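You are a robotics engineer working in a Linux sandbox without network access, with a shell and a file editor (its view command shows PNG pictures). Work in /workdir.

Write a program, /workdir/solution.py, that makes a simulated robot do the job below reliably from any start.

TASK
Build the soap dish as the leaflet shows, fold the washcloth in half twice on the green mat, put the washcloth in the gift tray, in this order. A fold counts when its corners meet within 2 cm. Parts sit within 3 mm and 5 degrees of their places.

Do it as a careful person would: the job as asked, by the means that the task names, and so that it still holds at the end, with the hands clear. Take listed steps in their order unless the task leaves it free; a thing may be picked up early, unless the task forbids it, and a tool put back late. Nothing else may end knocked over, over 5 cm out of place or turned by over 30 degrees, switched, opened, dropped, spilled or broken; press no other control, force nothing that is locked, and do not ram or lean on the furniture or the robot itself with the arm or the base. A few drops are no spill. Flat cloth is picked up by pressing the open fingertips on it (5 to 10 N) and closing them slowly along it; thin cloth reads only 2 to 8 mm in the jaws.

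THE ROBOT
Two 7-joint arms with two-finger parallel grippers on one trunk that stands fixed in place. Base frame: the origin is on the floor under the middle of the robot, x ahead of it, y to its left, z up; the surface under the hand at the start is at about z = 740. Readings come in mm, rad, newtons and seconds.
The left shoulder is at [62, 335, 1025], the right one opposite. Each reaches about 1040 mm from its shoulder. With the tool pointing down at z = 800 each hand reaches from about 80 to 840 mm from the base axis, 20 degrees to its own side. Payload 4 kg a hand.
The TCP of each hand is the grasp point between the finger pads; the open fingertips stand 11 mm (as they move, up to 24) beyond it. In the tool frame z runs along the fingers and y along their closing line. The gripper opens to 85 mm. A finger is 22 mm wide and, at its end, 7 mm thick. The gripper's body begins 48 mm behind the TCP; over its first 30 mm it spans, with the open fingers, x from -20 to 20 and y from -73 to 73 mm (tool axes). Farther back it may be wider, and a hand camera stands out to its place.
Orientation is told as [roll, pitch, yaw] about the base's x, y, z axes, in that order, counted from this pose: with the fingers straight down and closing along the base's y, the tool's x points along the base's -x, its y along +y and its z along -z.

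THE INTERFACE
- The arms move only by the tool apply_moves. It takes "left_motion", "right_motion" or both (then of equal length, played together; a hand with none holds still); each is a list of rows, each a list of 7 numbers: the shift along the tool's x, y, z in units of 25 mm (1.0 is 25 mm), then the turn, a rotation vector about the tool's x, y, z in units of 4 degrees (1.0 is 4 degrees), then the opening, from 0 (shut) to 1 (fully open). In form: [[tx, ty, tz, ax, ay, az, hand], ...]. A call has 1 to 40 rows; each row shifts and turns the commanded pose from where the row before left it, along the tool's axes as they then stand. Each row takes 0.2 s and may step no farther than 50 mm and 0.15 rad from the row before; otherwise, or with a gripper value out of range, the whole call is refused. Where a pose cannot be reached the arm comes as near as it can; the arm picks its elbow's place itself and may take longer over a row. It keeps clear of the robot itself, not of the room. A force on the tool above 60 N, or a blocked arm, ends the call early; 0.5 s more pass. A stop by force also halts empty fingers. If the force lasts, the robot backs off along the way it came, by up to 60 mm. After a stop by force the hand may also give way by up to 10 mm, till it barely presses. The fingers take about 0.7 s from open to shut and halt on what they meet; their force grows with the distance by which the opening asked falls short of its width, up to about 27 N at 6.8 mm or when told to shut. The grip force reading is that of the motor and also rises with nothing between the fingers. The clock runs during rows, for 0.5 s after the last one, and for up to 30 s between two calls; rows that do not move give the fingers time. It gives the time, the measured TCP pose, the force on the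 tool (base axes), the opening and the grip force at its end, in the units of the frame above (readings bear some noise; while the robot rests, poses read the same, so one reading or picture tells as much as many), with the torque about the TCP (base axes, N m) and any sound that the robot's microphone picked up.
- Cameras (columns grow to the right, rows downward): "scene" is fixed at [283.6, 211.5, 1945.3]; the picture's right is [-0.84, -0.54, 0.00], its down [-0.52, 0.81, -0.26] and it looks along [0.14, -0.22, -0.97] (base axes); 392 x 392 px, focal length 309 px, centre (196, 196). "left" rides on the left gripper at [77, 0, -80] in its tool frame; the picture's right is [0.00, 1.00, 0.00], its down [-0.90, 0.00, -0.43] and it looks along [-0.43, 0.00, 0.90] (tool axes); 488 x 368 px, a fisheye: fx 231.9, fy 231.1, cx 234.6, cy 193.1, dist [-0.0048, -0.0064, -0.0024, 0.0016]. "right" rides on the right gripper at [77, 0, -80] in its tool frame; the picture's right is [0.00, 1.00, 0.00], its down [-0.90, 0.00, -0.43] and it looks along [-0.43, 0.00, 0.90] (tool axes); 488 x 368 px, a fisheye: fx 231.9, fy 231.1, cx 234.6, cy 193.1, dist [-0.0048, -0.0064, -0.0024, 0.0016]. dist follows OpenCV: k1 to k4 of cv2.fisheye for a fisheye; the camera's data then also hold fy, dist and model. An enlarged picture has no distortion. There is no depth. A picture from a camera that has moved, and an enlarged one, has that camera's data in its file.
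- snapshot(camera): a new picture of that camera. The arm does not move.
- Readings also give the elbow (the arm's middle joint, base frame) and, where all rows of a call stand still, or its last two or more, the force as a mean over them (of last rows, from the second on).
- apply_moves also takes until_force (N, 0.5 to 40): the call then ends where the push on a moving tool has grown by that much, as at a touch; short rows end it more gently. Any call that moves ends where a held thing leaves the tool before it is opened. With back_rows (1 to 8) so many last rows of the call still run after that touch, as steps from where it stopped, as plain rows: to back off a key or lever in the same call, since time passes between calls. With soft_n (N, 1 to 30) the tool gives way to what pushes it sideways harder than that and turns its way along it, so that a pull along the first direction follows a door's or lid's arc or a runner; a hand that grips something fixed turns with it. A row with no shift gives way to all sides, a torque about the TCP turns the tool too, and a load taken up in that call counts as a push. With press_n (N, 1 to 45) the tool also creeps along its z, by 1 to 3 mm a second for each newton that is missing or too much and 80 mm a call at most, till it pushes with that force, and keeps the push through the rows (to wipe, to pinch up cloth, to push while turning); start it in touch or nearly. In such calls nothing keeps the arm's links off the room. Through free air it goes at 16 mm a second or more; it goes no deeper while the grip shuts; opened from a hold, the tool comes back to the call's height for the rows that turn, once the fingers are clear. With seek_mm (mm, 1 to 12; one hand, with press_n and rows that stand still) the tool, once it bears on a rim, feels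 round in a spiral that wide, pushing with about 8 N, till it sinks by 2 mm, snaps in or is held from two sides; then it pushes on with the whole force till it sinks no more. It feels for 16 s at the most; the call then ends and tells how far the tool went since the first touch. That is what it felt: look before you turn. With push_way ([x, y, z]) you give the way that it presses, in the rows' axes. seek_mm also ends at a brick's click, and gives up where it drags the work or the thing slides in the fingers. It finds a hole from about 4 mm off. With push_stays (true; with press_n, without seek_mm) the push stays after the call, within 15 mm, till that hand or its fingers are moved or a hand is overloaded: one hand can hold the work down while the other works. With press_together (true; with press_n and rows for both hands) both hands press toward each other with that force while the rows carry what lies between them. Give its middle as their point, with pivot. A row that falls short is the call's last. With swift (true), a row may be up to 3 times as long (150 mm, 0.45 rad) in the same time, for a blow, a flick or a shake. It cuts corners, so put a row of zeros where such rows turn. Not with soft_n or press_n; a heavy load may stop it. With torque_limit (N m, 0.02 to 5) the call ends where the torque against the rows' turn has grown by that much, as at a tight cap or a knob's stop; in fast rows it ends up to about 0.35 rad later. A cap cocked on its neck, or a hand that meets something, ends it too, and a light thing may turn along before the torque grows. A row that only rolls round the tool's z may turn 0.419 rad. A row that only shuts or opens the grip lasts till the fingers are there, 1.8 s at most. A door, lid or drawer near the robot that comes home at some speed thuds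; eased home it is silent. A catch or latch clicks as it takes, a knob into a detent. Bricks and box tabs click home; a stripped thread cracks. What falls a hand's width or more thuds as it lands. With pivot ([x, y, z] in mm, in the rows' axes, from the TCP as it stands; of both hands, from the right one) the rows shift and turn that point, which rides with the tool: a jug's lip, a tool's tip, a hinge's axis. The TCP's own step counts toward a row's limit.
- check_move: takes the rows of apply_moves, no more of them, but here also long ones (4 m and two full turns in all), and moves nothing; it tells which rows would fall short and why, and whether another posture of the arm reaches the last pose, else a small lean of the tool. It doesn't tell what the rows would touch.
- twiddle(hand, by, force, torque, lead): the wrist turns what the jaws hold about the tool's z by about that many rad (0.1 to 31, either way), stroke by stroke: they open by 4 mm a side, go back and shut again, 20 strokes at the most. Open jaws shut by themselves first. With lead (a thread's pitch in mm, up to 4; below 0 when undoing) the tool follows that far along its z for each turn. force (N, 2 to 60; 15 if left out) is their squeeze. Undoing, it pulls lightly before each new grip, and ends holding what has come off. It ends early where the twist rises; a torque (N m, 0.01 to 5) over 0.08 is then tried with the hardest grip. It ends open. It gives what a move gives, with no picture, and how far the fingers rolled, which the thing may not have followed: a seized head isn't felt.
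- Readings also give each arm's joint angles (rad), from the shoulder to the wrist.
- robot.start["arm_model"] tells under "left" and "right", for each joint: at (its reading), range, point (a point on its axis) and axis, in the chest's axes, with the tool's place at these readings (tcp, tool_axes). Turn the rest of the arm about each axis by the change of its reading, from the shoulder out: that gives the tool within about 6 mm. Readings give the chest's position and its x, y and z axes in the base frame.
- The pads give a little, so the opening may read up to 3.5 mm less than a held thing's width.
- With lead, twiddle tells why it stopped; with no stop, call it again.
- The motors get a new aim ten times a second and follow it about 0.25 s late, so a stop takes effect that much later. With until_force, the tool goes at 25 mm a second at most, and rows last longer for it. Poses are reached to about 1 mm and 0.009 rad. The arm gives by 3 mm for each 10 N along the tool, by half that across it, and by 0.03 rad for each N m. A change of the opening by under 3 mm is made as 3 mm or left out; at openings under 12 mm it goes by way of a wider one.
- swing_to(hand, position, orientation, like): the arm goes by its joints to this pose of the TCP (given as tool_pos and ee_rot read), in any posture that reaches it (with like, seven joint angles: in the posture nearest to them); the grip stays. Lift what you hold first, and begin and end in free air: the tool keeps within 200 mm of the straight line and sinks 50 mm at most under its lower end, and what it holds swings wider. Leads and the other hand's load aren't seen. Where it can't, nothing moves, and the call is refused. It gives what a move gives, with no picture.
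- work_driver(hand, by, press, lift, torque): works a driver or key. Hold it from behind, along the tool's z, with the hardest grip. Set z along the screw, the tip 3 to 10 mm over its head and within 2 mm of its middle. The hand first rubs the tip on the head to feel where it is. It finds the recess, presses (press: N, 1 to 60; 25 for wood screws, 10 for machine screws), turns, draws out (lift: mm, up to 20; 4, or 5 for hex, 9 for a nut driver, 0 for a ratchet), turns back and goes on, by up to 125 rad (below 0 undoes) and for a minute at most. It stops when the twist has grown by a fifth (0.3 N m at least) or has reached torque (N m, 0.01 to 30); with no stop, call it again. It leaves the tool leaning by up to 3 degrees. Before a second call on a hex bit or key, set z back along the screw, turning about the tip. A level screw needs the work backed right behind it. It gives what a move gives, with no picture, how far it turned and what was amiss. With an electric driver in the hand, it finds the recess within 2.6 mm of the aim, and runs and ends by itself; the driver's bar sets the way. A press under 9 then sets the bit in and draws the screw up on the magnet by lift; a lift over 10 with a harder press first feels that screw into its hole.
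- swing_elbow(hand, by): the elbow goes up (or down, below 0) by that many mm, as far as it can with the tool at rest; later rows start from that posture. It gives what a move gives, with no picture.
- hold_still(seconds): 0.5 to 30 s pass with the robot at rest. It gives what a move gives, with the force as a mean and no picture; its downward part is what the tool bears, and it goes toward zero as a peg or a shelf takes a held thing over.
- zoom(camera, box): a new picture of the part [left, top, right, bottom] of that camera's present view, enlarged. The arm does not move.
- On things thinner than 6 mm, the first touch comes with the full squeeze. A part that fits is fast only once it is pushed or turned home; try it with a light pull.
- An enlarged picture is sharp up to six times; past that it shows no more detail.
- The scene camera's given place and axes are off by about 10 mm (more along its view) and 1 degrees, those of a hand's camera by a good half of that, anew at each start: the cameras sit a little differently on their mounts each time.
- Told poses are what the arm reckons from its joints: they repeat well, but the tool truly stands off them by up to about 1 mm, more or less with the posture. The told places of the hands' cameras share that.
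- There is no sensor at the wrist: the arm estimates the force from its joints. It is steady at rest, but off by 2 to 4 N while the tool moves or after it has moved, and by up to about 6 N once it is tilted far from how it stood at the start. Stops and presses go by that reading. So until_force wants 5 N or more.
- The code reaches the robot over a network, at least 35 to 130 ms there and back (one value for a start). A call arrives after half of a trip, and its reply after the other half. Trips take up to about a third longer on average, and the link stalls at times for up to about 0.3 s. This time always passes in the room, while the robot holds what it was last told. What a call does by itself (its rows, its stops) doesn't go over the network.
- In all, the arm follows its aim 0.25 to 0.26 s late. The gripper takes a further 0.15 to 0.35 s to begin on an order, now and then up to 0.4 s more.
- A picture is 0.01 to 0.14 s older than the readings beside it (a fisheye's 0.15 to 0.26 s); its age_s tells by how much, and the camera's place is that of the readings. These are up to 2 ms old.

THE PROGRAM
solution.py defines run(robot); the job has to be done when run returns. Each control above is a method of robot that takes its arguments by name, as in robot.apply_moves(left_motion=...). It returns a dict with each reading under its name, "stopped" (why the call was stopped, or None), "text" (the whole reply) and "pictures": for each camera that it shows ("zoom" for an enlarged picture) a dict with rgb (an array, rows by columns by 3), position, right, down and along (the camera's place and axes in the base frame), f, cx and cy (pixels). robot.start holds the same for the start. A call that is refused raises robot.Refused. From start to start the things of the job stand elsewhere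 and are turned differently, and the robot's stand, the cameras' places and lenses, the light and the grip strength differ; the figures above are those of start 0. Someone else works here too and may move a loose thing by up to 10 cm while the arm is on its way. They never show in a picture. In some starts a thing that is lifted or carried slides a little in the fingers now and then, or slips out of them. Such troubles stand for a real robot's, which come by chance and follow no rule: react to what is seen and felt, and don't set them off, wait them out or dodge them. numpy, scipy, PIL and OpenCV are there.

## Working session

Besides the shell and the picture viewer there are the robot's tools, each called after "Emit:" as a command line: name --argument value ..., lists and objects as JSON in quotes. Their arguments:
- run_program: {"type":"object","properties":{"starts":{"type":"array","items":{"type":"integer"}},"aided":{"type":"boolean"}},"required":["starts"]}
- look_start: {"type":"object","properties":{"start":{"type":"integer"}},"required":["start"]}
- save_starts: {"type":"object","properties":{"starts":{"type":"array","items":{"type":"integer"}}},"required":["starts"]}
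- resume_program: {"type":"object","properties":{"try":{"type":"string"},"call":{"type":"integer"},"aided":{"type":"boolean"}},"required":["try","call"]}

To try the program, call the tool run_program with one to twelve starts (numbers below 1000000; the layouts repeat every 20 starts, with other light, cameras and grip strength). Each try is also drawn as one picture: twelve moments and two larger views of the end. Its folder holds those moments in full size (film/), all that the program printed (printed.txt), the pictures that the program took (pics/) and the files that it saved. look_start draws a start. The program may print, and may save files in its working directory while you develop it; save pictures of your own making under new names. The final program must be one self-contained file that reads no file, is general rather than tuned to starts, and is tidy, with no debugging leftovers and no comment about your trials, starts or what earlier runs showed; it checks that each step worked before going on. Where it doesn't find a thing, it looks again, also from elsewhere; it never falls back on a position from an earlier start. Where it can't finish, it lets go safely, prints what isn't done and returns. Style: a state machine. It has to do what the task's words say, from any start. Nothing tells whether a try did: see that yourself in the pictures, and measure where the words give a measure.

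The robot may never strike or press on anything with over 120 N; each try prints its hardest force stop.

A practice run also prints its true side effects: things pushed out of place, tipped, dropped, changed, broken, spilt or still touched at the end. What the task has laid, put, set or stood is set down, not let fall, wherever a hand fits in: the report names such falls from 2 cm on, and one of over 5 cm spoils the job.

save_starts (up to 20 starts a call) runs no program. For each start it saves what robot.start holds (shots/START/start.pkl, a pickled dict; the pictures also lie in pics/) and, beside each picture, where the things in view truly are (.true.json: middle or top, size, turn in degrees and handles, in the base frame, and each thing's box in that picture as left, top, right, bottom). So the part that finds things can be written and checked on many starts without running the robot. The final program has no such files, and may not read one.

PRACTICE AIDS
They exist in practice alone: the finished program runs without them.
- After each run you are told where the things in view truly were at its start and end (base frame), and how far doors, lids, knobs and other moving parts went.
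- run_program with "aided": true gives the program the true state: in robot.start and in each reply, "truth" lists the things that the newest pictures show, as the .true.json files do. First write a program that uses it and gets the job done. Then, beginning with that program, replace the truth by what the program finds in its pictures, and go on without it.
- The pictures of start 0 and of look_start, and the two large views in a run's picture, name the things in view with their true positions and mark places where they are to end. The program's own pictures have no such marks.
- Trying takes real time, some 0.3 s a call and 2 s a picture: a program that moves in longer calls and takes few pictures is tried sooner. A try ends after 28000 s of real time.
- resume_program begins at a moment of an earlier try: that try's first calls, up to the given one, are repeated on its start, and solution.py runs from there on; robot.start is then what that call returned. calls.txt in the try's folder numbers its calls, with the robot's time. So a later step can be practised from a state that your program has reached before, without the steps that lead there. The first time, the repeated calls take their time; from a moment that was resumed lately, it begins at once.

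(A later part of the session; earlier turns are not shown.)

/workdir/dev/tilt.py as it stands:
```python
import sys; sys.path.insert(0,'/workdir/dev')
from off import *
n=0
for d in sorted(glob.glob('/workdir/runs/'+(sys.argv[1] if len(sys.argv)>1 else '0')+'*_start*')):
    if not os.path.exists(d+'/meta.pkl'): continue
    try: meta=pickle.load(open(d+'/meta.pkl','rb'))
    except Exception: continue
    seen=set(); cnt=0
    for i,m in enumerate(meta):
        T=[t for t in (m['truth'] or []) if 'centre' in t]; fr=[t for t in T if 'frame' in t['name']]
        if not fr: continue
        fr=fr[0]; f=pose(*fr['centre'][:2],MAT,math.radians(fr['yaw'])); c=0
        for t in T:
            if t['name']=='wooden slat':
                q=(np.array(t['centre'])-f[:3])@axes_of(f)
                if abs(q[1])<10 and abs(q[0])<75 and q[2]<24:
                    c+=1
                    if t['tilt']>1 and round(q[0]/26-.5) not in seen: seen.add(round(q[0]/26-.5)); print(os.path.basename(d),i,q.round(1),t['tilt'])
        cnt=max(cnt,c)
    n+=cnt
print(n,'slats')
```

Emit:
run_program --starts '[104,113,87,118,112,117,120,121,122,123,125,130]' --aided true

```text
start 104: the program ran to its end; ended at 934 s after 516 calls; force stops 0; side effects: none; picture: runs/062_start104/film.png
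truly, at the start (base frame, mm): soap dish frame middle [507.0, -84.0, 748.0], turned -89.0 degrees; wooden slat middle [628.0, -110.0, 754.0], turned 180.0 degrees; wooden slat middle [628.0, -148.0, 754.0], turned 180.0 degrees; wooden slat middle [628.0, -186.0, 754.0], turned 180.0 degrees; wooden slat middle [628.0, -224.0, 754.0], turned 180.0 degrees; wooden slat middle [628.0, -262.0, 754.0], turned 180.0 degrees; wooden slat middle [628.0, -300.0, 754.0], turned 180.0 degrees; violet soap bar middle [721.0, -205.0, 757.0], turned -90.0 degrees; washcloth middle [626.0, 342.0, 759.0], its own corners [[645.0, 273.0, 743.0], [563.0, 369.0, 744.0], [590.0, 465.0, 743.0], [735.0, 295.0, 744.0]], 37% lying open; green mat top [784.0, 20.0, 740.0], turned 90.0 degrees; gift tray top [674.0, -205.0, 745.0], turned -90.0 degrees; gift tray middle [674.0, -205.0, 752.0], turned -90.0 degrees
truly, at the end (base frame, mm): soap dish frame middle [507.0, -88.0, 748.0], turned -89.0 degrees; wooden slat middle [506.0, -23.0, 759.0], turned -179.0 degrees; wooden slat middle [506.0, -49.0, 759.0], turned -180.0 degrees; wooden slat middle [507.0, -76.0, 759.0], turned -179.0 degrees; wooden slat middle [507.0, -101.0, 759.0], turned -179.0 degrees; wooden slat middle [507.0, -127.0, 759.0], turned -179.0 degrees; wooden slat middle [508.0, -153.0, 759.0], turned -179.0 degrees; violet soap bar middle [507.0, -87.0, 780.0], turned -89.0 degrees; washcloth middle [523.0, 190.0, 746.0], its own corners [[457.0, 55.0, 757.0], [467.0, 318.0, 751.0], [470.0, 329.0, 743.0], [450.0, 66.0, 743.0]], 53% lying open; green mat top [784.0, 20.0, 740.0], turned 90.0 degrees; gift tray top [674.0, -205.0, 745.0], turned -90.0 degrees
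Stopped: the tray was not found
RESULT ['dish'] {'survey': 6, 'pick_part': 8, 'set_slat': 9, 'plan_work': 5, 'find_clot': 19, 'open_out': 7, 'fold': 10, 'check_cor': 2, 'shake_out': 2} 934  |[-6 10 -7] [  3  12 -11] |spread 30/21 |[ 7 17 -6] [ -7  14 -11] |[ 6 16 -6] [ -7  14 -11] |[ 6 16 -5] [ -7  14 -11] |[ 6 15 -5] [ -7  14 -11] |[ 6 15 -5] [ -7  14 -11] |spread 41/35 |[  7 -11  14] [ -4 -12  10

start 113: the program ran to its end; ended at 1297 s after 614 calls; force stops 0; side effects: none; picture: runs/062_start113/film.png
truly, at the start (base frame, mm): soap dish frame middle [374.0, -292.0, 748.0], turned -117.0 degrees; wooden slat middle [528.0, -210.0, 754.0], turned 180.0 degrees; wooden slat middle [528.0, -248.0, 754.0], turned 180.0 degrees; wooden slat middle [528.0, -286.0, 754.0], turned 180.0 degrees; wooden slat middle [528.0, -324.0, 754.0], turned 180.0 degrees; wooden slat middle [528.0, -362.0, 754.0], turned 180.0 degrees; wooden slat middle [528.0, -400.0, 754.0], turned 180.0 degrees; violet soap bar middle [621.0, -305.0, 757.0], turned -90.0 degrees; washcloth middle [547.0, 229.0, 761.0], its own corners [[602.0, 184.0, 743.0], [501.0, 228.0, 743.0], [453.0, 320.0, 750.0], [668.0, 263.0, 745.0]], 39% lying open; green mat top [684.0, -80.0, 740.0], turned 90.0 degrees; gift tray top [574.0, -305.0, 745.0], turned -90.0 degrees; gift tray middle [574.0, -305.0, 752.0], turned -90.0 degrees; wing nut middle [611.0, -650.0, 758.0], turned 180.0 degrees
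truly, at the end (base frame, mm): soap dish frame middle [373.0, -292.0, 748.0], turned -118.0 degrees; wooden slat middle [392.0, -258.0, 759.0], turned 152.0 degrees; wooden slat middle [403.0, -234.0, 759.0], turned 152.0 degrees; wooden slat middle [344.0, -350.0, 759.0], turned 152.0 degrees; wooden slat middle [355.0, -327.0, 759.0], turned 152.0 degrees; wooden slat middle [367.0, -303.0, 759.0], turned 152.0 degrees; wooden slat middle [379.0, -281.0, 759.0], turned 152.0 degrees; violet soap bar middle [374.0, -292.0, 780.0], turned -118.0 degrees; washcloth middle [590.0, -274.0, 757.0], its own corners [[534.0, -325.0, 748.0], [529.0, -331.0, 778.0], [532.0, -336.0, 755.0], [534.0, -335.0, 749.0]], 27% lying open; gift tray top [574.0, -305.0, 745.0], turned -90.0 degrees; gift tray middle [574.0, -305.0, 752.0], turned -90.0 degrees; wing nut middle [611.0, -650.0, 758.0], turned 180.0 degrees
RESULT ['dish', 'folds', 'tray'] {'survey': 2, 'pick_part': 10, 'set_slat': 6, 'grab_lump': 2, 'put_aside': 2, 'set_soap': 2, 'plan_work': 2, 'find_clot': 32, 'open_out': 18, 'fold': 8, 'check_cor': 5, 'shake_out': 5, 'check_tra': 3, 'pack': 2} 1297  |[  1   6 -11] [  6   7 -11 |spread 29/15 |[11 -7  4] [ 8 -9 18] |spread 29/13 |[ -4  10 -13] [ -1  12 -16 |spread 29/17 |[  1   9 -10] [  1  11 -13 |spread 29/12 |spread 29/12 |spread 31/11

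start 87: the program ran to its end; ended at 380 s after 239 calls; force stops 0; side effects: none; picture: runs/062_start87/film.png
truly, at the start (base frame, mm): soap dish frame middle [381.0, -215.0, 748.0], turned 58.0 degrees; wooden slat middle [647.0, -299.0, 754.0], turned -4.0 degrees; wooden slat middle [650.0, -261.0, 754.0], turned -4.0 degrees; wooden slat middle [653.0, -223.0, 754.0], turned -4.0 degrees; wooden slat middle [656.0, -186.0, 754.0], turned -4.0 degrees; wooden slat middle [659.0, -148.0, 754.0], turned -4.0 degrees; wooden slat middle [661.0, -110.0, 754.0], turned -4.0 degrees; violet soap bar middle [562.0, -198.0, 757.0], turned 86.0 degrees; washcloth middle [552.0, 328.0, 760.0], its own corners [[601.0, 277.0, 743.0], [507.0, 330.0, 743.0], [472.0, 438.0, 748.0], [681.0, 342.0, 745.0]], 41% lying open; green mat top [684.0, 20.0, 740.0], turned 90.0 degrees; gift tray top [609.0, -201.0, 745.0], turned 86.0 degrees; gift tray middle [609.0, -201.0, 752.0], turned 86.0 degrees; wing nut middle [611.0, -550.0, 758.0], turned 180.0 degrees
truly, at the end (base frame, mm): soap dish frame middle [380.0, -215.0, 748.0], turned 58.0 degrees; wooden slat middle [359.0, -248.0, 759.0], turned -32.0 degrees; wooden slat middle [387.0, -204.0, 759.0], turned -32.0 degrees; wooden slat middle [415.0, -160.0, 759.0], turned -32.0 degrees; wooden slat middle [401.0, -182.0, 759.0], turned -32.0 degrees; wooden slat middle [373.0, -227.0, 759.0], turned -32.0 degrees; wooden slat middle [346.0, -271.0, 759.0], turned -32.0 degrees; violet soap bar middle [381.0, -216.0, 780.0], turned 58.0 degrees; washcloth middle [627.0, -173.0, 757.0], its own corners [[565.0, -222.0, 748.0], [562.0, -223.0, 775.0], [563.0, -231.0, 756.0], [564.0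, -229.0, 751.0]], 27% lying open; green mat top [684.0, 20.0, 740.0], turned 90.0 degrees; gift tray top [609.0, -201.0, 745.0], turned 86.0 degrees; wing nut middle [611.0, -550.0, 758.0], turned 180.0 degrees; wing nut middle [611.0, -600.0, 758.0], turned 180.0 degrees; gift tray middle [609.0, -201.0, 752.0], turned 86.0 degrees; wing nut middle [611.0, -650.0, 758.0], turned 180.0 degrees
RESULT ['dish', 'folds', 'tray'] {'pick_part': 8, 'set_slat': 6, 'set_soap': 2, 'find_clot': 6, 'open_out': 2, 'fold': 2, 'check_tra': 2} 380  |[  1  11 -10] [  4  10 -15 |spread 28/13 |spread 27/9

start 118: the program ran to its end; ended at 356 s after 224 calls; force stops 0; side effects: none; picture: runs/062_start118/film.png
truly, at the start (base frame, mm): soap dish frame middle [417.0, -390.0, 748.0], turned -91.0 degrees; wooden slat middle [538.0, -267.0, 754.0], turned -179.0 degrees; wooden slat middle [538.0, -305.0, 754.0], turned -179.0 degrees; wooden slat middle [539.0, -343.0, 754.0], turned -179.0 degrees; wooden slat middle [539.0, -381.0, 754.0], turned -179.0 degrees; wooden slat middle [540.0, -419.0, 754.0], turned -179.0 degrees; wooden slat middle [540.0, -457.0, 754.0], turned -179.0 degrees; violet soap bar middle [632.0, -361.0, 757.0], turned -89.0 degrees; washcloth middle [536.0, 154.0, 760.0], its own corners [[582.0, 102.0, 743.0], [490.0, 160.0, 743.0], [465.0, 269.0, 751.0], [663.0, 158.0, 744.0]], 41% lying open; green mat top [684.0, -130.0, 740.0], turned 90.0 degrees; gift tray top [585.0, -361.0, 745.0], turned -89.0 degrees; gift tray middle [585.0, -361.0, 752.0], turned -89.0 degrees; wing nut middle [611.0, -700.0, 758.0], turned -180.0 degrees; leaflet middle [833.0, -90.0, 873.0], turned -87.0 degrees; wing nut middle [611.0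, -750.0, 758.0], turned -180.0 degrees; short wall middle [759.0, -700.0, 773.0], turned -180.0 degrees
truly, at the end (base frame, mm): soap dish frame middle [417.0, -388.0, 748.0], turned -92.0 degrees; wooden slat middle [416.0, -427.0, 759.0], turned 178.0 degrees; wooden slat middle [417.0, -375.0, 759.0], turned 178.0 degrees; wooden slat middle [415.0, -453.0, 759.0], turned 178.0 degrees; wooden slat middle [416.0, -401.0, 759.0], turned 178.0 degrees; wooden slat middle [419.0, -323.0, 759.0], turned 178.0 degrees; wooden slat middle [418.0, -349.0, 759.0], turned 178.0 degrees; violet soap bar middle [417.0, -389.0, 780.0], turned -92.0 degrees; washcloth middle [603.0, -332.0, 757.0], its own corners [[547.0, -384.0, 748.0], [537.0, -383.0, 774.0], [540.0, -394.0, 756.0], [545.0, -396.0, 748.0]], 28% lying open; green mat top [684.0, -130.0, 740.0], turned 90.0 degrees; gift tray top [585.0, -361.0, 745.0], turned -89.0 degrees; gift tray middle [585.0, -361.0, 752.0], turned -89.0 degrees
RESULT ['dish', 'folds', 'tray'] {'pick_part': 7, 'set_slat': 6, 'find_clot': 6, 'open_out': 2, 'fold': 2, 'check_cor': 2, 'check_tra': 2} 356  |[ 3  8 -9] [  3   8 -11] |spread 29/16 |spread 30/15

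start 112: the program ran to its end; ended at 428 s after 260 calls; force stops 0; side effects: none; picture: runs/062_start112/film.png
truly, at the start (base frame, mm): soap dish frame middle [420.0, -295.0, 748.0], turned -84.0 degrees; wooden slat middle [740.0, -215.0, 754.0], turned 95.0 degrees; wooden slat middle [702.0, -218.0, 754.0], turned 95.0 degrees; wooden slat middle [664.0, -221.0, 754.0], turned 95.0 degrees; wooden slat middle [626.0, -225.0, 754.0], turned 95.0 degrees; wooden slat middle [588.0, -228.0, 754.0], turned 95.0 degrees; wooden slat middle [551.0, -231.0, 754.0], turned 95.0 degrees; violet soap bar middle [653.0, -316.0, 757.0], turned -175.0 degrees; washcloth middle [608.0, 115.0, 761.0], its own corners [[644.0, 52.0, 743.0], [566.0, 126.0, 743.0], [558.0, 240.0, 747.0], [733.0, 107.0, 745.0]], 40% lying open; green mat top [734.0, -180.0, 740.0], turned 90.0 degrees; gift tray top [649.0, -269.0, 745.0], turned -175.0 degrees; gift tray middle [649.0, -269.0, 752.0], turned -175.0 degrees
truly, at the end (base frame, mm): soap dish frame middle [421.0, -296.0, 748.0], turned -83.0 degrees; wooden slat middle [414.0, -232.0, 759.0], turned 7.0 degrees; wooden slat middle [423.0, -309.0, 759.0], turned 6.0 degrees; wooden slat middle [426.0, -335.0, 759.0], turned 7.0 degrees; wooden slat middle [429.0, -361.0, 759.0], turned 7.0 degrees; wooden slat middle [420.0, -283.0, 759.0], turned 7.0 degrees; wooden slat middle [417.0, -258.0, 759.0], turned 7.0 degrees; violet soap bar middle [421.0, -297.0, 780.0], turned 97.0 degrees; washcloth middle [677.0, -249.0, 757.0], its own corners [[624.0, -302.0, 748.0], [621.0, -310.0, 775.0], [624.0, -315.0, 754.0], [625.0, -313.0, 748.0]], 27% lying open; green mat top [734.0, -180.0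, 740.0], turned 90.0 degrees; gift tray top [649.0, -269.0, 745.0], turned -175.0 degrees; gift tray middle [649.0, -269.0, 752.0], turned -175.0 degrees
RESULT ['dish', 'folds', 'tray'] {'pick_part': 9, 'set_slat': 6, 'grab_lump': 2, 'put_aside': 2, 'find_clot': 6, 'open_out': 2, 'fold': 2, 'check_cor': 2, 'check_tra': 2} 428  |[ 0 11 -9] [  2  10 -13] |spread 26/12 |spread 28/13

start 117: the program ran to its end; ended at 357 s after 224 calls; force stops 0; side effects: none; picture: runs/062_start117/film.png
truly, at the start (base frame, mm): soap dish frame middle [482.0, -249.0, 748.0], turned -85.0 degrees; wooden slat middle [645.0, -165.0, 754.0], turned 178.0 degrees; wooden slat middle [644.0, -203.0, 754.0], turned 178.0 degrees; wooden slat middle [642.0, -241.0, 754.0], turned 178.0 degrees; wooden slat middle [640.0, -279.0, 754.0], turned 178.0 degrees; wooden slat middle [639.0, -317.0, 754.0], turned 178.0 degrees; wooden slat middle [637.0, -355.0, 754.0], turned 178.0 degrees; violet soap bar middle [734.0, -263.0, 757.0], turned -92.0 degrees; washcloth middle [647.0, 306.0, 759.0], its own corners [[665.0, 233.0, 743.0], [591.0, 329.0, 743.0], [610.0, 424.0, 744.0], [752.0, 248.0, 744.0]], 37% lying open; green mat top [784.0, -30.0, 740.0], turned 90.0 degrees; gift tray top [687.0, -262.0, 745.0], turned -92.0 degrees; gift tray middle [687.0, -262.0, 752.0], turned -92.0 degrees
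truly, at the end (base frame, mm): soap dish frame middle [483.0, -252.0, 748.0], turned -85.0 degrees; wooden slat middle [487.0, -291.0, 759.0], turned -175.0 degrees; wooden slat middle [482.0, -239.0, 759.0], turned -175.0 degrees; wooden slat middle [477.0, -187.0, 759.0], turned -175.0 degrees; wooden slat middle [480.0, -214.0, 759.0], turned -175.0 degrees; wooden slat middle [489.0, -317.0, 759.0], turned -175.0 degrees; wooden slat middle [484.0, -265.0, 759.0], turned -175.0 degrees; violet soap bar middle [482.0, -253.0, 780.0], turned -85.0 degrees; washcloth middle [706.0, -231.0, 757.0], its own corners [[644.0, -277.0, 748.0], [640.0, -280.0, 774.0], [640.0, -289.0, 755.0], [644.0, -289.0, 748.0]], 27% lying open; green mat top [784.0, -30.0, 740.0], turned 90.0 degrees; gift tray top [687.0, -262.0, 745.0], turned -92.0 degrees
RESULT ['dish', 'folds', 'tray'] {'pick_part': 7, 'set_slat': 6, 'find_clot': 6, 'open_out': 2, 'fold': 2, 'check_cor': 2, 'check_tra': 2} 357  |[ 1 10 -7] [  4  11 -15] |spread 26/12 |spread 28/13

start 120: the program ran to its end; ended at 593 s after 332 calls; force stops 0; side effects: none; picture: runs/062_start120/film.png
truly, at the start (base frame, mm): soap dish frame middle [432.0, -258.0, 748.0], turned -102.0 degrees; wooden slat middle [583.0, -214.0, 754.0], turned -177.0 degrees; wooden slat middle [585.0, -252.0, 754.0], turned -177.0 degrees; wooden slat middle [587.0, -290.0, 754.0], turned -177.0 degrees; wooden slat middle [589.0, -328.0, 754.0], turned -177.0 degrees; wooden slat middle [591.0, -366.0, 754.0], turned -177.0 degrees; wooden slat middle [592.0, -404.0, 754.0], turned -177.0 degrees; violet soap bar middle [681.0, -305.0, 757.0], turned -87.0 degrees; washcloth middle [547.0, 248.0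, 758.0], its own corners [[599.0, 202.0, 743.0], [500.0, 245.0, 743.0], [451.0, 346.0, 752.0], [683.0, 275.0, 745.0]], 44% lying open; green mat top [734.0, -80.0, 740.0], turned 90.0 degrees; gift tray top [634.0, -307.0, 745.0], turned -87.0 degrees; gift tray middle [634.0, -307.0, 752.0], turned -87.0 degrees
truly, at the end (base frame, mm): soap dish frame middle [432.0, -258.0, 748.0], turned -102.0 degrees; wooden slat middle [435.0, -245.0, 759.0], turned 168.0 degrees; wooden slat middle [446.0, -194.0, 759.0], turned 168.0 degrees; wooden slat middle [419.0, -322.0, 759.0], turned 168.0 degrees; wooden slat middle [429.0, -271.0, 759.0], turned 168.0 degrees; wooden slat middle [440.0, -220.0, 759.0], turned 168.0 degrees; wooden slat middle [424.0, -296.0, 759.0], turned 168.0 degrees; violet soap bar middle [433.0, -258.0, 780.0], turned 78.0 degrees; washcloth middle [645.0, -277.0, 757.0], its own corners [[582.0, -336.0, 775.0], [587.0, -325.0, 748.0], [587.0, -339.0, 748.0], [584.0, -341.0, 755.0]], 26% lying open; green mat top [734.0, -80.0, 740.0], turned 90.0 degrees; gift tray top [634.0, -307.0, 745.0], turned -87.0 degrees; gift tray middle [634.0, -307.0, 752.0], turned -87.0 degrees
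RESULT ['dish', 'folds', 'tray'] {'pick_part': 9, 'set_slat': 6, 'set_soap': 2, 'find_clot': 12, 'open_out': 4, 'fold': 4, 'check_cor': 4, 'check_tra': 3, 'pack': 2} 593  |[ 2  8 -9] [  1  10 -14] |spread 29/17 |spread 33/25 |[  7  10 -14] [ -3  11 -13 |spread 31/12 |spread 30/16

start 121: the program ran to its end; ended at 372 s after 230 calls; force stops 0; side effects: none; picture: runs/062_start121/film.png
truly, at the start (base frame, mm): soap dish frame middle [333.0, -227.0, 748.0], turned -94.0 degrees; wooden slat middle [530.0, -197.0, 754.0], turned 168.0 degrees; wooden slat middle [522.0, -235.0, 754.0], turned 168.0 degrees; wooden slat middle [515.0, -272.0, 754.0], turned 168.0 degrees; wooden slat middle [507.0, -309.0, 754.0], turned 168.0 degrees; wooden slat middle [500.0, -346.0, 754.0], turned 168.0 degrees; wooden slat middle [492.0, -384.0, 754.0], turned 168.0 degrees; violet soap bar middle [602.0, -309.0, 757.0], turned -102.0 degrees; washcloth middle [467.0, 223.0, 758.0], its own corners [[523.0, 183.0, 743.0], [420.0, 212.0, 743.0], [359.0, 307.0, 748.0], [596.0, 271.0, 744.0]], 44% lying open; green mat top [634.0, -80.0, 740.0], turned 90.0 degrees; gift tray top [556.0, -300.0, 745.0], turned -102.0 degrees; gift tray middle [556.0, -300.0, 752.0], turned -102.0 degrees; wing nut middle [561.0, -650.0, 758.0], turned -180.0 degrees; short wall middle [709.0, -650.0, 773.0], turned -180.0 degrees
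truly, at the end (base frame, mm): soap dish frame middle [333.0, -227.0, 748.0], turned -95.0 degrees; wooden slat middle [338.0, -162.0, 759.0], turned 175.0 degrees; wooden slat middle [332.0, -240.0, 759.0], turned 175.0 degrees; wooden slat middle [336.0, -188.0, 759.0], turned 175.0 degrees; wooden slat middle [334.0, -213.0, 759.0], turned 175.0 degrees; wooden slat middle [328.0, -292.0, 759.0], turned 175.0 degrees; wooden slat middle [330.0, -265.0, 759.0], turned 176.0 degrees; violet soap bar middle [334.0, -225.0, 780.0], turned -95.0 degrees; washcloth middle [578.0, -273.0, 757.0], its own corners [[512.0, -310.0, 748.0], [504.0, -313.0, 775.0], [503.0, -320.0, 754.0], [508.0, -322.0, 748.0]], 27% lying open; green mat top [634.0, -80.0, 740.0], turned 90.0 degrees; gift tray top [556.0, -300.0, 745.0], turned -102.0 degrees; gift tray middle [556.0, -300.0, 752.0], turned -102.0 degrees; wing nut middle [561.0, -650.0, 758.0], turned -180.0 degrees
RESULT ['dish', 'folds', 'tray'] {'pick_part': 8, 'set_slat': 6, 'find_clot': 6, 'open_out': 2, 'fold': 2, 'check_cor': 2, 'check_tra': 2} 372  |[ 1 11 -8] [  3  11 -14] |spread 27/14 |spread 29/13

start 122: the program ran to its end; ended at 625 s after 317 calls; force stops 0; side effects: none; picture: runs/062_start122/film.png
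truly, at the start (base frame, mm): soap dish frame middle [411.0, -317.0, 748.0], turned -86.0 degrees; wooden slat middle [729.0, -369.0, 754.0], turned 88.0 degrees; wooden slat middle [691.0, -368.0, 754.0], turned 88.0 degrees; wooden slat middle [653.0, -366.0, 754.0], turned 88.0 degrees; wooden slat middle [615.0, -365.0, 754.0], turned 88.0 degrees; wooden slat middle [577.0, -364.0, 754.0], turned 88.0 degrees; wooden slat middle [539.0, -363.0, 754.0], turned 88.0 degrees; violet soap bar middle [631.0, -459.0, 757.0], turned 178.0 degrees; washcloth middle [625.0, 111.0, 760.0], its own corners [[663.0, 51.0, 743.0], [581.0, 118.0, 743.0], [564.0, 231.0, 749.0], [749.0, 118.0, 745.0]], 41% lying open; green mat top [734.0, -180.0, 740.0], turned 90.0 degrees; gift tray top [632.0, -412.0, 745.0], turned 178.0 degrees; gift tray middle [632.0, -412.0, 752.0], turned 178.0 degrees; wing nut middle [661.0, -750.0, 758.0], turned -180.0 degrees
truly, at the end (base frame, mm): soap dish frame middle [410.0, -315.0, 748.0], turned -85.0 degrees; wooden slat middle [406.0, -277.0, 759.0], turned -175.0 degrees; wooden slat middle [411.0, -328.0, 759.0], turned -175.0 degrees; wooden slat middle [416.0, -380.0, 759.0], turned -174.0 degrees; wooden slat middle [413.0, -354.0, 759.0], turned -175.0 degrees; wooden slat middle [408.0, -303.0, 759.0], turned -175.0 degrees; wooden slat middle [404.0, -251.0, 759.0], turned -175.0 degrees; violet soap bar middle [409.0, -316.0, 780.0], turned 95.0 degrees; washcloth middle [664.0, -398.0, 757.0], its own corners [[604.0, -446.0, 748.0], [604.0, -460.0, 750.0], [600.0, -461.0, 760.0], [596.0, -450.0, 770.0]], 27% lying open; green mat top [734.0, -180.0, 740.0], turned 90.0 degrees; gift tray top [632.0, -412.0, 745.0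], turned 178.0 degrees; gift tray middle [632.0, -412.0, 752.0], turned 178.0 degrees
RESULT ['dish', 'folds', 'tray'] {'pick_part': 7, 'set_slat': 6, 'find_clot': 13, 'open_out': 5, 'fold': 4, 'check_cor': 4, 'check_tra': 3, 'pack': 2, 'shake_out': 3} 625  |[ 1 11 -8] [  2   8 -12] |spread 26/15 |spread 29/17 |[ -8   8 -22] [  4 -10  16 |spread 25/13 |spread 24/16

start 123: the program ran to its end; ended at 352 s after 224 calls; force stops 0; side effects: none; picture: runs/062_start123/film.png
truly, at the start (base frame, mm): soap dish frame middle [434.0, -207.0, 748.0], turned -100.0 degrees; wooden slat middle [574.0, -157.0, 754.0], turned 178.0 degrees; wooden slat middle [573.0, -195.0, 754.0], turned 178.0 degrees; wooden slat middle [572.0, -233.0, 754.0], turned 178.0 degrees; wooden slat middle [571.0, -271.0, 754.0], turned 178.0 degrees; wooden slat middle [570.0, -309.0, 754.0], turned 178.0 degrees; wooden slat middle [569.0, -347.0, 754.0], turned 178.0 degrees; violet soap bar middle [664.0, -255.0, 757.0], turned -92.0 degrees; washcloth middle [597.0, 313.0, 760.0], its own corners [[641.0, 257.0, 743.0], [552.0, 315.0, 743.0], [521.0, 425.0, 749.0], [722.0, 326.0, 745.0]], 41% lying open; green mat top [734.0, -30.0, 740.0], turned 90.0 degrees; gift tray top [617.0, -253.0, 745.0], turned -92.0 degrees; gift tray middle [617.0, -253.0, 752.0], turned -92.0 degrees
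truly, at the end (base frame, mm): soap dish frame middle [434.0, -209.0, 748.0], turned -100.0 degrees; wooden slat middle [436.0, -196.0, 759.0], turned 170.0 degrees; wooden slat middle [427.0, -247.0, 759.0], turned 170.0 degrees; wooden slat middle [441.0, -171.0, 759.0], turned 170.0 degrees; wooden slat middle [446.0, -145.0, 759.0], turned 171.0 degrees; wooden slat middle [432.0, -221.0, 759.0], turned 170.0 degrees; wooden slat middle [424.0, -273.0, 759.0], turned 170.0 degrees; violet soap bar middle [436.0, -208.0, 780.0], turned -100.0 degrees; washcloth middle [638.0, -223.0, 757.0], its own corners [[578.0, -272.0, 748.0], [572.0, -275.0, 775.0], [575.0, -283.0, 755.0], [577.0, -282.0, 749.0]], 27% lying open; green mat top [734.0, -30.0, 740.0], turned 90.0 degrees; gift tray top [617.0, -253.0, 745.0], turned -92.0 degrees; gift tray middle [617.0, -253.0, 752.0], turned -92.0 degrees
RESULT ['dish', 'folds', 'tray'] {'pick_part': 7, 'set_slat': 6, 'find_clot': 6, 'open_out': 2, 'fold': 2, 'check_cor': 2, 'check_tra': 2} 352  |[-2 10 -9] [  0  10 -14] |spread 27/12 |spread 28/11

start 125: the program ran to its end; ended at 643 s after 335 calls; force stops 0; side effects: none; picture: runs/062_start125/film.png
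truly, at the start (base frame, mm): soap dish frame middle [434.0, -139.0, 748.0], turned -86.0 degrees; wooden slat middle [681.0, -355.0, 754.0], turned -11.0 degrees; wooden slat middle [688.0, -318.0, 754.0], turned -11.0 degrees; wooden slat middle [695.0, -281.0, 754.0], turned -11.0 degrees; wooden slat middle [702.0, -243.0, 754.0], turned -11.0 degrees; wooden slat middle [709.0, -206.0, 754.0], turned -11.0 degrees; wooden slat middle [717.0, -169.0, 754.0], turned -11.0 degrees; violet soap bar middle [608.0, -245.0, 757.0], turned 79.0 degrees; washcloth middle [510.0, 292.0, 759.0], its own corners [[559.0, 238.0, 743.0], [463.0, 286.0, 743.0], [424.0, 389.0, 750.0], [633.0, 325.0, 745.0]], 43% lying open; green mat top [734.0, -30.0, 740.0], turned 90.0 degrees; gift tray top [654.0, -253.0, 745.0], turned 79.0 degrees; gift tray middle [654.0, -253.0, 752.0], turned 79.0 degrees
truly, at the end (base frame, mm): soap dish frame middle [434.0, -138.0, 748.0], turned -86.0 degrees; wooden slat middle [433.0, -125.0, 759.0], turned 4.0 degrees; wooden slat middle [435.0, -151.0, 759.0], turned 4.0 degrees; wooden slat middle [429.0, -73.0, 759.0], turned 4.0 degrees; wooden slat middle [431.0, -99.0, 759.0], turned 4.0 degrees; wooden slat middle [439.0, -203.0, 759.0], turned 4.0 degrees; wooden slat middle [437.0, -177.0, 759.0], turned 4.0 degrees; violet soap bar middle [434.0, -137.0, 780.0], turned 94.0 degrees; washcloth middle [676.0, -224.0, 757.0], its own corners [[609.0, -262.0, 748.0], [612.0, -282.0, 748.0], [605.0, -277.0, 761.0], [602.0, -268.0, 774.0]], 27% lying open; green mat top [734.0, -30.0, 740.0], turned 90.0 degrees; gift tray top [654.0, -253.0, 745.0], turned 79.0 degrees; gift tray middle [654.0, -253.0, 752.0], turned 79.0 degrees
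RESULT ['dish', 'folds', 'tray'] {'pick_part': 8, 'set_slat': 6, 'find_clot': 14, 'open_out': 6, 'fold': 4, 'check_cor': 4, 'check_tra': 3, 'pack': 2} 643  |[ 1 10 -9] [  5  10 -14] |spread 26/13 |spread 28/12 |[-10  13 -20] [  0 -16  15 |spread 32/17 |spread 31/20

start 130: the program ran to its end; ended at 369 s after 230 calls; force stops 0; side effects: none; picture: runs/062_start130/film.png
truly, at the start (base frame, mm): soap dish frame middle [537.0, -375.0, 748.0], turned -96.0 degrees; wooden slat middle [673.0, -272.0, 754.0], turned -175.0 degrees; wooden slat middle [676.0, -309.0, 754.0], turned -175.0 degrees; wooden slat middle [680.0, -347.0, 754.0], turned -175.0 degrees; wooden slat middle [683.0, -385.0, 754.0], turned -175.0 degrees; wooden slat middle [686.0, -423.0, 754.0], turned -175.0 degrees; wooden slat middle [689.0, -461.0, 754.0], turned -175.0 degrees; violet soap bar middle [774.0, -358.0, 757.0], turned -85.0 degrees; washcloth middle [702.0, 209.0, 760.0], its own corners [[723.0, 136.0, 743.0], [650.0, 234.0, 743.0], [668.0, 335.0, 743.0], [809.0, 149.0, 744.0]], 40% lying open; green mat top [834.0, -130.0, 740.0], turned 90.0 degrees; gift tray top [727.0, -362.0, 745.0], turned -85.0 degrees; gift tray middle [727.0, -362.0, 752.0], turned -85.0 degrees
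truly, at the end (base frame, mm): soap dish frame middle [538.0, -375.0, 748.0], turned -96.0 degrees; wooden slat middle [545.0, -311.0, 759.0], turned 174.0 degrees; wooden slat middle [537.0, -388.0, 759.0], turned 175.0 degrees; wooden slat middle [531.0, -440.0, 759.0], turned 175.0 degrees; wooden slat middle [534.0, -414.0, 759.0], turned 174.0 degrees; wooden slat middle [539.0, -362.0, 759.0], turned 174.0 degrees; wooden slat middle [542.0, -337.0, 759.0], turned 174.0 degrees; violet soap bar middle [538.0, -376.0, 780.0], turned -96.0 degrees; washcloth middle [737.0, -327.0, 757.0], its own corners [[686.0, -384.0, 748.0], [684.0, -391.0, 777.0], [686.0, -397.0, 760.0], [689.0, -396.0, 755.0]], 27% lying open; green mat top [834.0, -130.0, 740.0], turned 90.0 degrees; gift tray top [727.0, -362.0, 745.0], turned -85.0 degrees
RESULT ['dish', 'folds', 'tray'] {'pick_part': 8, 'set_slat': 6, 'find_clot': 6, 'open_out': 2, 'fold': 2, 'check_cor': 2, 'check_tra': 2} 369  |[ -2   8 -11] [ -2  10 -14 |spread 28/14 |spread 30/13
```

```bash
cd /workdir; python3 dev/fs.py 062; python3 dev/tilt.py 062
```

```text
87: o o
   o03 F1 R 1,11 L 4,10 sl 16,-9 | w8.0/6.7 a 1,12 41 -3,0,28 b 4,10 T23 sl 2,3 S13 g14.4/14.4
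        P w12.8 a 1,7 41 3,1,27 b -1,8 T15 S9 X[ 73 102  35  95] 31.5
104: o o
   o03 F1 R -6,10 L 3,12 sl 20,-10 | w7.7/9.6 a -6,11 41 -4,-10,27 b 0,12 T24 sl 1,7 S21 g18.6/18.6 SH o o
   o12 F1 R -7,14 L 7,17 sl 14,-16
   o12 F1 R -7,14 L 6,16 sl 14,-13
   o12 F1 R -7,14 L 6,16 sl 14,-11
   o12 F1 R -7,14 L 6,15 sl 14,-9
   o12 F1 R -7,14 L 6,15 sl 14,-8 | w12.8/3.8 a -7,13 41 -6,-22,25 b -1,22 T36 sl -3,16 S35 g34.7/34.7 SH o o o
   o30 F1 R -7,11 L 4,12 sl 12,-10
112: o o
   o03 F1 R 0,11 L 2,10 sl 15,-7 | w8.1/6.7 a 0,11 41 -3,-1,26 b 0,8 T19 sl 2,4 S12 g15.7/15.7
        P w9.6 a -1,11 41 3,8,27 b -3,5 T16 S13 g12.3/8.0
113: o o
   o03 F1 R 1,6 L 6,7 sl 15,-10 | w7.0/7.7 a 2,7 41 -4,-7,28 b 4,13 T21 sl 0,2 S15 g25.4/25.4 SH o o
   o21 F1 R -8,9 L -11,7 sl 14,-4 | w12.8/7.0 a -5,10 41 -3,-3,29 b -9,8 T23 sl 1,5 S13 g32.4/32.4 SH o o o o o SH o o o o o SH o
   o03 F1 R -4,10 L -1,12 sl 12,-6 | w11.5/12.8 a -3,11 41 -2,-6,28 b -3,11 T23 sl 0,4 S17 g25.6/25.6 SH o o o
   o03 F1 R 1,9 L 1,11 sl 12,-5 | w13.1/7.0 a 2,9 41 0,-3,29 b 0,9 T18 sl 1,5 S12 g13.6/13.6
        P w13.1/7.0 a 2,9 41 0,-3,29 b 0,9 T18 S12 g13.4/13.4
        P w11.2 a 0,10 41 5,6,30 b -3,5 T15 S11 X[113 117 115 114] 30.3
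117: o o
   o03 F1 R 1,10 L 4,11 sl 19,-8 | w8.1/6.5 a 1,10 41 -2,-2,26 b 5,9 T20 sl 2,4 S12 g12.0/11.9
        P w9.6 a 0,12 41 4,3,26 b 0,9 T21 S13 g15.2/15.2
118: o o
   o03 F1 R 3,8 L 3,8 sl 18,-9 | w12.4/12.0 a 4,9 41 1,-7,28 b 1,11 T21 sl 0,5 S16 g15.7/15.7
        P w9.6 a 2,12 41 10,-1,26 b -3,11 T23 S15 g17.2/17.2
120: o o
   o03 F1 R 2,8 L 1,10 sl 13,-5 | w10.9/7.7 a 1,9 41 2,-8,28 b -2,14 T23 sl 0,6 S17 g14.7/14.7
        P w8.8 a 9,19 41 18,8,27 b -5,13 T32 S25 g23.8/23.8 SH o o
   o12 F1 R -3,11 L 7,10 sl 17,-7 | w12.1/7.7 a -1,11 41 -6,1,30 b 2,10 T21 sl 1,4 S12 g17.9/8.7
        P w8.8 a 0,14 41 5,11,27 b -2,5 T19 S16 g15.3/10.4
121: o o
   o03 F1 R 1,11 L 3,11 sl 16,-9 | w9.6/6.8 a 2,11 41 -1,-3,27 b 0,9 T20 sl 1,4 S14 g14.5/10.4
        P w10.0 a 4,12 41 8,3,27 b 1,7 T20 S13 g16.9/11.2
122: o o
   o03 F1 R 1,11 L 2,8 sl 14,-6 | w8.2/9.6 a 2,10 41 0,-5,26 b 2,14 T24 sl 0,5 S15 g13.2/13.2
        P w8.9 a 2,16 41 9,4,26 b -2,11 T27 S17 g22.5/16.4 SH o SH o SH o
   o01 F1 R -8,8 L -4,10 sl 13,-5 | w11.2/6.9 a -5,10 41 1,-2,25 b -7,9 T22 sl 1,5 S13 g12.5/11.8
        P w9.2 a 0,14 41 8,4,22 b -4,11 T25 S16 g14.0/14.0
123: o o
   o03 F1 R -2,10 L 0,10 sl 14,-6 | w8.2/6.8 a 0,10 41 0,-2,27 b -2,11 T21 sl 0,4 S12 g11.9/11.9
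        P w9.5 a 1,10 41 6,3,27 b -3,8 T18 S11 g14.7/14.7
125: o o
   o03 F1 R 1,10 L 5,10 sl 14,-9 | w8.2/6.6 a 1,11 41 -4,-1,26 b 3,13 T24 sl 2,2 S13 g14.4/14.4
        P w11.3 a 1,9 41 2,2,28 b 0,10 T19 S12 g19.4/19.4 SH o o o o
   o01 F1 R -10,13 L 0,16 sl 9,-4 | w7.0/7.0 a -7,15 41 -3,-1,32 b -4,10 T27 sl 3,4 S17 g14.4/14.4
        P w10.9 a -3,20 41 7,6,26 b -3,9 T30 S20 g16.9/15.2
130: o o
   o03 F1 R -2,8 L -2,10 sl 16,-4 | w10.8/7.5 a -2,9 41 -4,-5,27 b -1,8 T17 sl 2,4 S14 g12.4/12.4
        P w9.3 a -3,12 41 2,7,29 b -2,6 T19 S13 g14.0/9.7
72 slats
```

```bash
cd /workdir; cat dev/cl.sh; grep -v '\[view' runs/062_start104/log.txt | awk '/^plan_work/{f=1} f' | grep -v -e '^    \(frame\|seated\|soap\|agrees\)' | cut -c1-170 | head -190
```

```text
#!/bin/bash
# cl.sh RUN START [range]: compact cloth log
sed -n '/^plan_work/,$p' runs/$1_start$2/log.txt | grep -vE "${EX:-zzzz}" | grep -v '\[view\|^NOT\|^Done' | sed 's/np.float64(\([-0-9.]*\))/\1/g; s/hand out of reach, approached as far as the arm can//' | tr -s ' ' | tr -d ',' | cut -c1-130| tr '\n' '|' | sed 's/|\(find_cloth\)/\n\1/g; s/find_cloth/F/g' | sed -n "${3:-1,\$}p"; echo
plan_work 259.6
    work [582.12 199.17]
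find_cloth 259.6
    cloth 0 None [640. 353.] area 0.373 [233.  78. 137. 257.] 49.1
    TRUE open 0.37 sides [126, 100, 223, 93]
open_out 263.0
    edge 0.66 0 -0.7 [ -15. -182.]
find_cloth 273.2
    cloth 0 None [621. 209.] area 0.438 [197. 166. 136. 217.] 29.1
    TRUE open 0.43 sides [141, 129, 241, 83]
open_out 275.6
    edge 0.77 0 0.01 [ -8. -16.]
    touch [(np.float64(2.6), 2.5), (np.float64(-0.3), -0.6)]
    pinch [(np.float64(3.6), 7.3, 5.8), (np.float64(0.2), 7.7, 6.1)]
    lifted [5.1, 4.5]
    hanging [5.1, 3.8]
    laid [5.1, 3.8]
find_cloth 309.8
    cloth 0 0 [576. 188.] area 1.008 [266. 268. 266. 264.] 2.6
    TRUE open 1.0 sides [267, 266, 262, 264]
fold 313.9
    lies [ -6. -12.] -0.06
    touch [(np.float64(0.8), -0.9), (np.float64(6.1), 2.3)]
    pinch [(np.float64(-0.3), 6.4, 4.5), (np.float64(5.3), 7.0, 3.8)]
    lifted [4.5, 3.8]
    pinched [4.5, 3.8]
    down [4.5, 3.8]
    open [72.3, 72.3]
find_cloth 337.9
    cloth 1 1 [505. 172.] area 0.514 [132. 278. 130. 271.] 6.3
    TRUE open 0.52 [-6 10 -7] [  3  12 -11]
fold 342.0
    lies [ -7. -15.] 0.06
    touch [(np.float64(3.0), 0.5), (np.float64(7.0), 4.8)]
    pinch [(np.float64(-0.5), 5.5, 8.0), (np.float64(4.0), 8.8, 10.9)]
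    lifted [8.0, 10.2]
    pinched [8.0, 10.2]
    down [7.7, 9.6]
    open [72.0, 72.3]
find_cloth 369.0
    cloth 2 2 [500. 102.] area 0.254 [133. 141. 128. 130.] 3.9
    TRUE open 0.28 spread 30/21 [[-4, 1, 5], [0, 11, 32], [0, -1, 17], [2, -10, 11]]
check_corners 375.9
    corner
    gap 18.6 top 18.6
shake_out 378.1
    touch [(np.float64(0.1), 3.6)]
    pinch [(np.float64(-0.7), 6.2, 3.8)]
    lifted [3.5]
find_cloth 411.2
    cloth 0 None [594. 234.] area 0.533 [183. 219. 114. 357.] 44.2
    TRUE open 0.53 sides [264, 77, 260, 136]
open_out 418.3
    edge 0.78 3 -0.26 [-44.  12.]
    touch [(np.float64(0.5), -0.2), (np.float64(0.3), 4.2)]
    pinch [(np.float64(0.5), 7.1, 6.1), (np.float64(1.2), 7.2, 5.1)]
  !! stopped in row 4 (right hand): the held thing left the tool; the commanded pose is now the measured one
    lifted [2.9, 0.6]
find_cloth 442.2
    cloth 0 None [589. 236.] area 0.533 [206. 274. 137. 271.] 27.9
    TRUE open 0.53 sides [261, 73, 258, 141]
open_out 446.4
    edge 0.75 3 -0.26 [-36.   9.]
    touch [(np.float64(0.4), 1.0), (np.float64(0.2), 4.1)]
    pinch [(np.float64(0.4), 7.1, 3.2), (np.float64(1.1), 6.9, 6.4)]
    lifted [3.2, 6.1]
    hanging [2.9, 3.8]
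    laid [2.9, 3.5]
find_cloth 480.1
    cloth 0 0 [597. 199.] area 0.999 [265. 268. 263. 264.] 3.4
    TRUE open 0.99 sides [262, 263, 264, 266]
fold 483.9
    lies [15. -1.] -0.02
    touch [(np.float64(0.8), -0.1), (np.float64(4.9), 2.0)]
    pinch [(np.float64(0.0), 7.1, 5.8), (np.float64(3.9), 6.5, 3.8)]
    lifted [5.8, 3.8]
    pinched [5.8, 3.8]
    down [5.8, 3.8]
    open [72.3, 72.3]
find_cloth 507.9
    cloth 1 1 [526. 189.] area 0.511 [132. 281. 130. 265.] 8.2
    TRUE open 0.52 [ 7 17 -6] [ -7  14 -11]
fold 518.3
    lies [14.  3.] 0.1
    touch [(np.float64(2.8), -0.1), (np.float64(8.0), 5.4)]
survey 535.0
    edge 421.6193503305982
inspect_dish 550.1
inspect_soap 553.2
plan_work 553.2
    work [581.62 199.25]
find_cloth 553.2
    cloth 1 1 [525. 188.] area 0.511 [133. 278. 130. 266.] 6.3
    TRUE open 0.52 [ 6 16 -6] [ -7  14 -11]
fold 556.6
    lies [14.  2.] 0.09
    touch [(np.float64(2.8), 0.3), (np.float64(7.5), 5.3)]
survey 573.4
    edge 421.09464958938463
inspect_dish 588.7
inspect_soap 591.8
plan_work 591.8
    work [581.09 199.  ]
find_cloth 591.8
    cloth 1 1 [524. 188.] area 0.511 [134. 275. 131. 266.] 5.9
    TRUE open 0.52 [ 6 16 -5] [ -7  14 -11]
fold 601.8
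    lies [13.  2.] 0.08
    touch [(np.float64(2.7), -0.1), (np.float64(7.2), 5.1)]
survey 619.0
    edge 421.11397741541316
inspect_dish 634.3
inspect_soap 637.4
plan_work 637.4
    work [581.11 199.35]
find_cloth 637.4
    cloth 1 1 [524. 188.] area 0.509 [133. 274. 131. 266.] 4.9
    TRUE open 0.53 [ 6 15 -5] [ -7  14 -11]
fold 647.3
    lies [13.  2.] 0.07
    touch [(np.float64(2.5), 0.2), (np.float64(7.2), 4.9)]
survey 664.4
    edge 422.2077413889972
inspect_dish 679.8
inspect_soap 682.9
plan_work 682.9
    work [582.21 199.14]
find_cloth 682.9
    cloth 1 1 [524. 188.] area 0.510 [134. 273. 131. 266.] 5.8
    TRUE open 0.52 [ 6 15 -5] [ -7  14 -11]
fold 692.9
    lies [12.  2.] 0.07
    touch [(np.float64(2.8), -0.3), (np.float64(7.0), 5.0)]
    pinch [(np.float64(-0.8), 4.4, 12.5), (np.float64(6.6), 9.0, 6.4)]
    lifted [12.8, 6.1]
    pinched [12.8, 6.1]
    down [12.8, 3.8]
    open [72.3, 73.0]
find_cloth 719.4
    cloth 2 2 [517. 115.] area 0.257 [130. 148. 130. 128.] 5.1
    TRUE open 0.28 spread 41/35 [[1, 20, 31], [-5, -2, 6], [2, -15, 9], [2, -2, 16]]
check_corners 726.1
    corner
    gap 34.7 top 34.7
shake_out 728.4
    touch [(np.float64(-0.2), 5.3)]
    pinch [(np.float64(-0.2), 5.9, 6.4)]
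    lifted [3.2]
find_cloth 762.8
    cloth 0 None [595. 208.] area 0.537 [135. 282. 133. 282.] 14.0
    TRUE open 0.52 sides [261, 26, 257, 26]
open_out 765.0
    edge 0.65 0 -0.18 [ -7. -22.]
    touch [(np.float64(6.7), 2.0), (np.float64(2.1), 2.6)]
    pinch [(np.float64(5.9), 7.9, 4.5), (np.float64(2.5), 7.1, 6.7)]
    lifted [3.8, 4.8]
    hanging [3.8, 4.8]
    laid [3.8, 4.8]
find_cloth 798.6
    cloth 0 None [626. 199.] area 0.589 [158. 266. 149. 274.] 7.8
    TRUE open 0.57 sides [264, 49, 265, 38]
open_out 802.7
    edge 0.75 3 0.03 [-50.   1.]
    touch [(np.float64(0.7), 0.3), (np.float64(2.9), 4.3)]
    pinch [(np.float64(0.5), 6.2, 5.1), (np.float64(3.1), 7.5, 0.0)]
    lifted [4.5, 0.0]
find_cloth 826.6
    cloth 0 None [615. 200.] area 0.585 [153. 265. 149. 277.] 6.8
    TRUE open 0.58 sides [265, 47, 263, 36]
open_out 830.4
    edge 0.89 3 0.07 [-36.  -6.]
    touch [(np.float64(0.7), 0.3), (np.float64(2.8), 3.1)]
    pinch [(np.float64(0.4), 7.2, 6.1), (np.float64(4.2), 6.9, 5.1)]
    lifted [4.8, 4.8]
    hanging [2.9, 4.8]
    laid [2.9, 4.8]
find_cloth 863.3
    cloth 0 0 [598. 198.] area 1.012 [266. 266. 267. 268.] 2.2
    TRUE open 0.99 sides [268, 267, 265, 265]
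fold 867.1
    lies [15. -1.] 0.01
    touch [(np.float64(0.9), 0.8), (np.float64(4.4), 2.4)]
    pinch [(np.float64(0.0), 7.7, 4.5), (np.float64(3.9), 7.4, 5.1)]
    lifted [4.5, 5.1]
    pinched [4.5, 5.1]
    down [4.5, 5.1]
    open [72.0, 73.0]
find_cloth 891.3
    cloth 1 1 [527. 191.] area 0.514 [133. 279. 130. 268.] 6.5
    TRUE open 0.52 [  7 -11  14] [ -4 -12  10]
```

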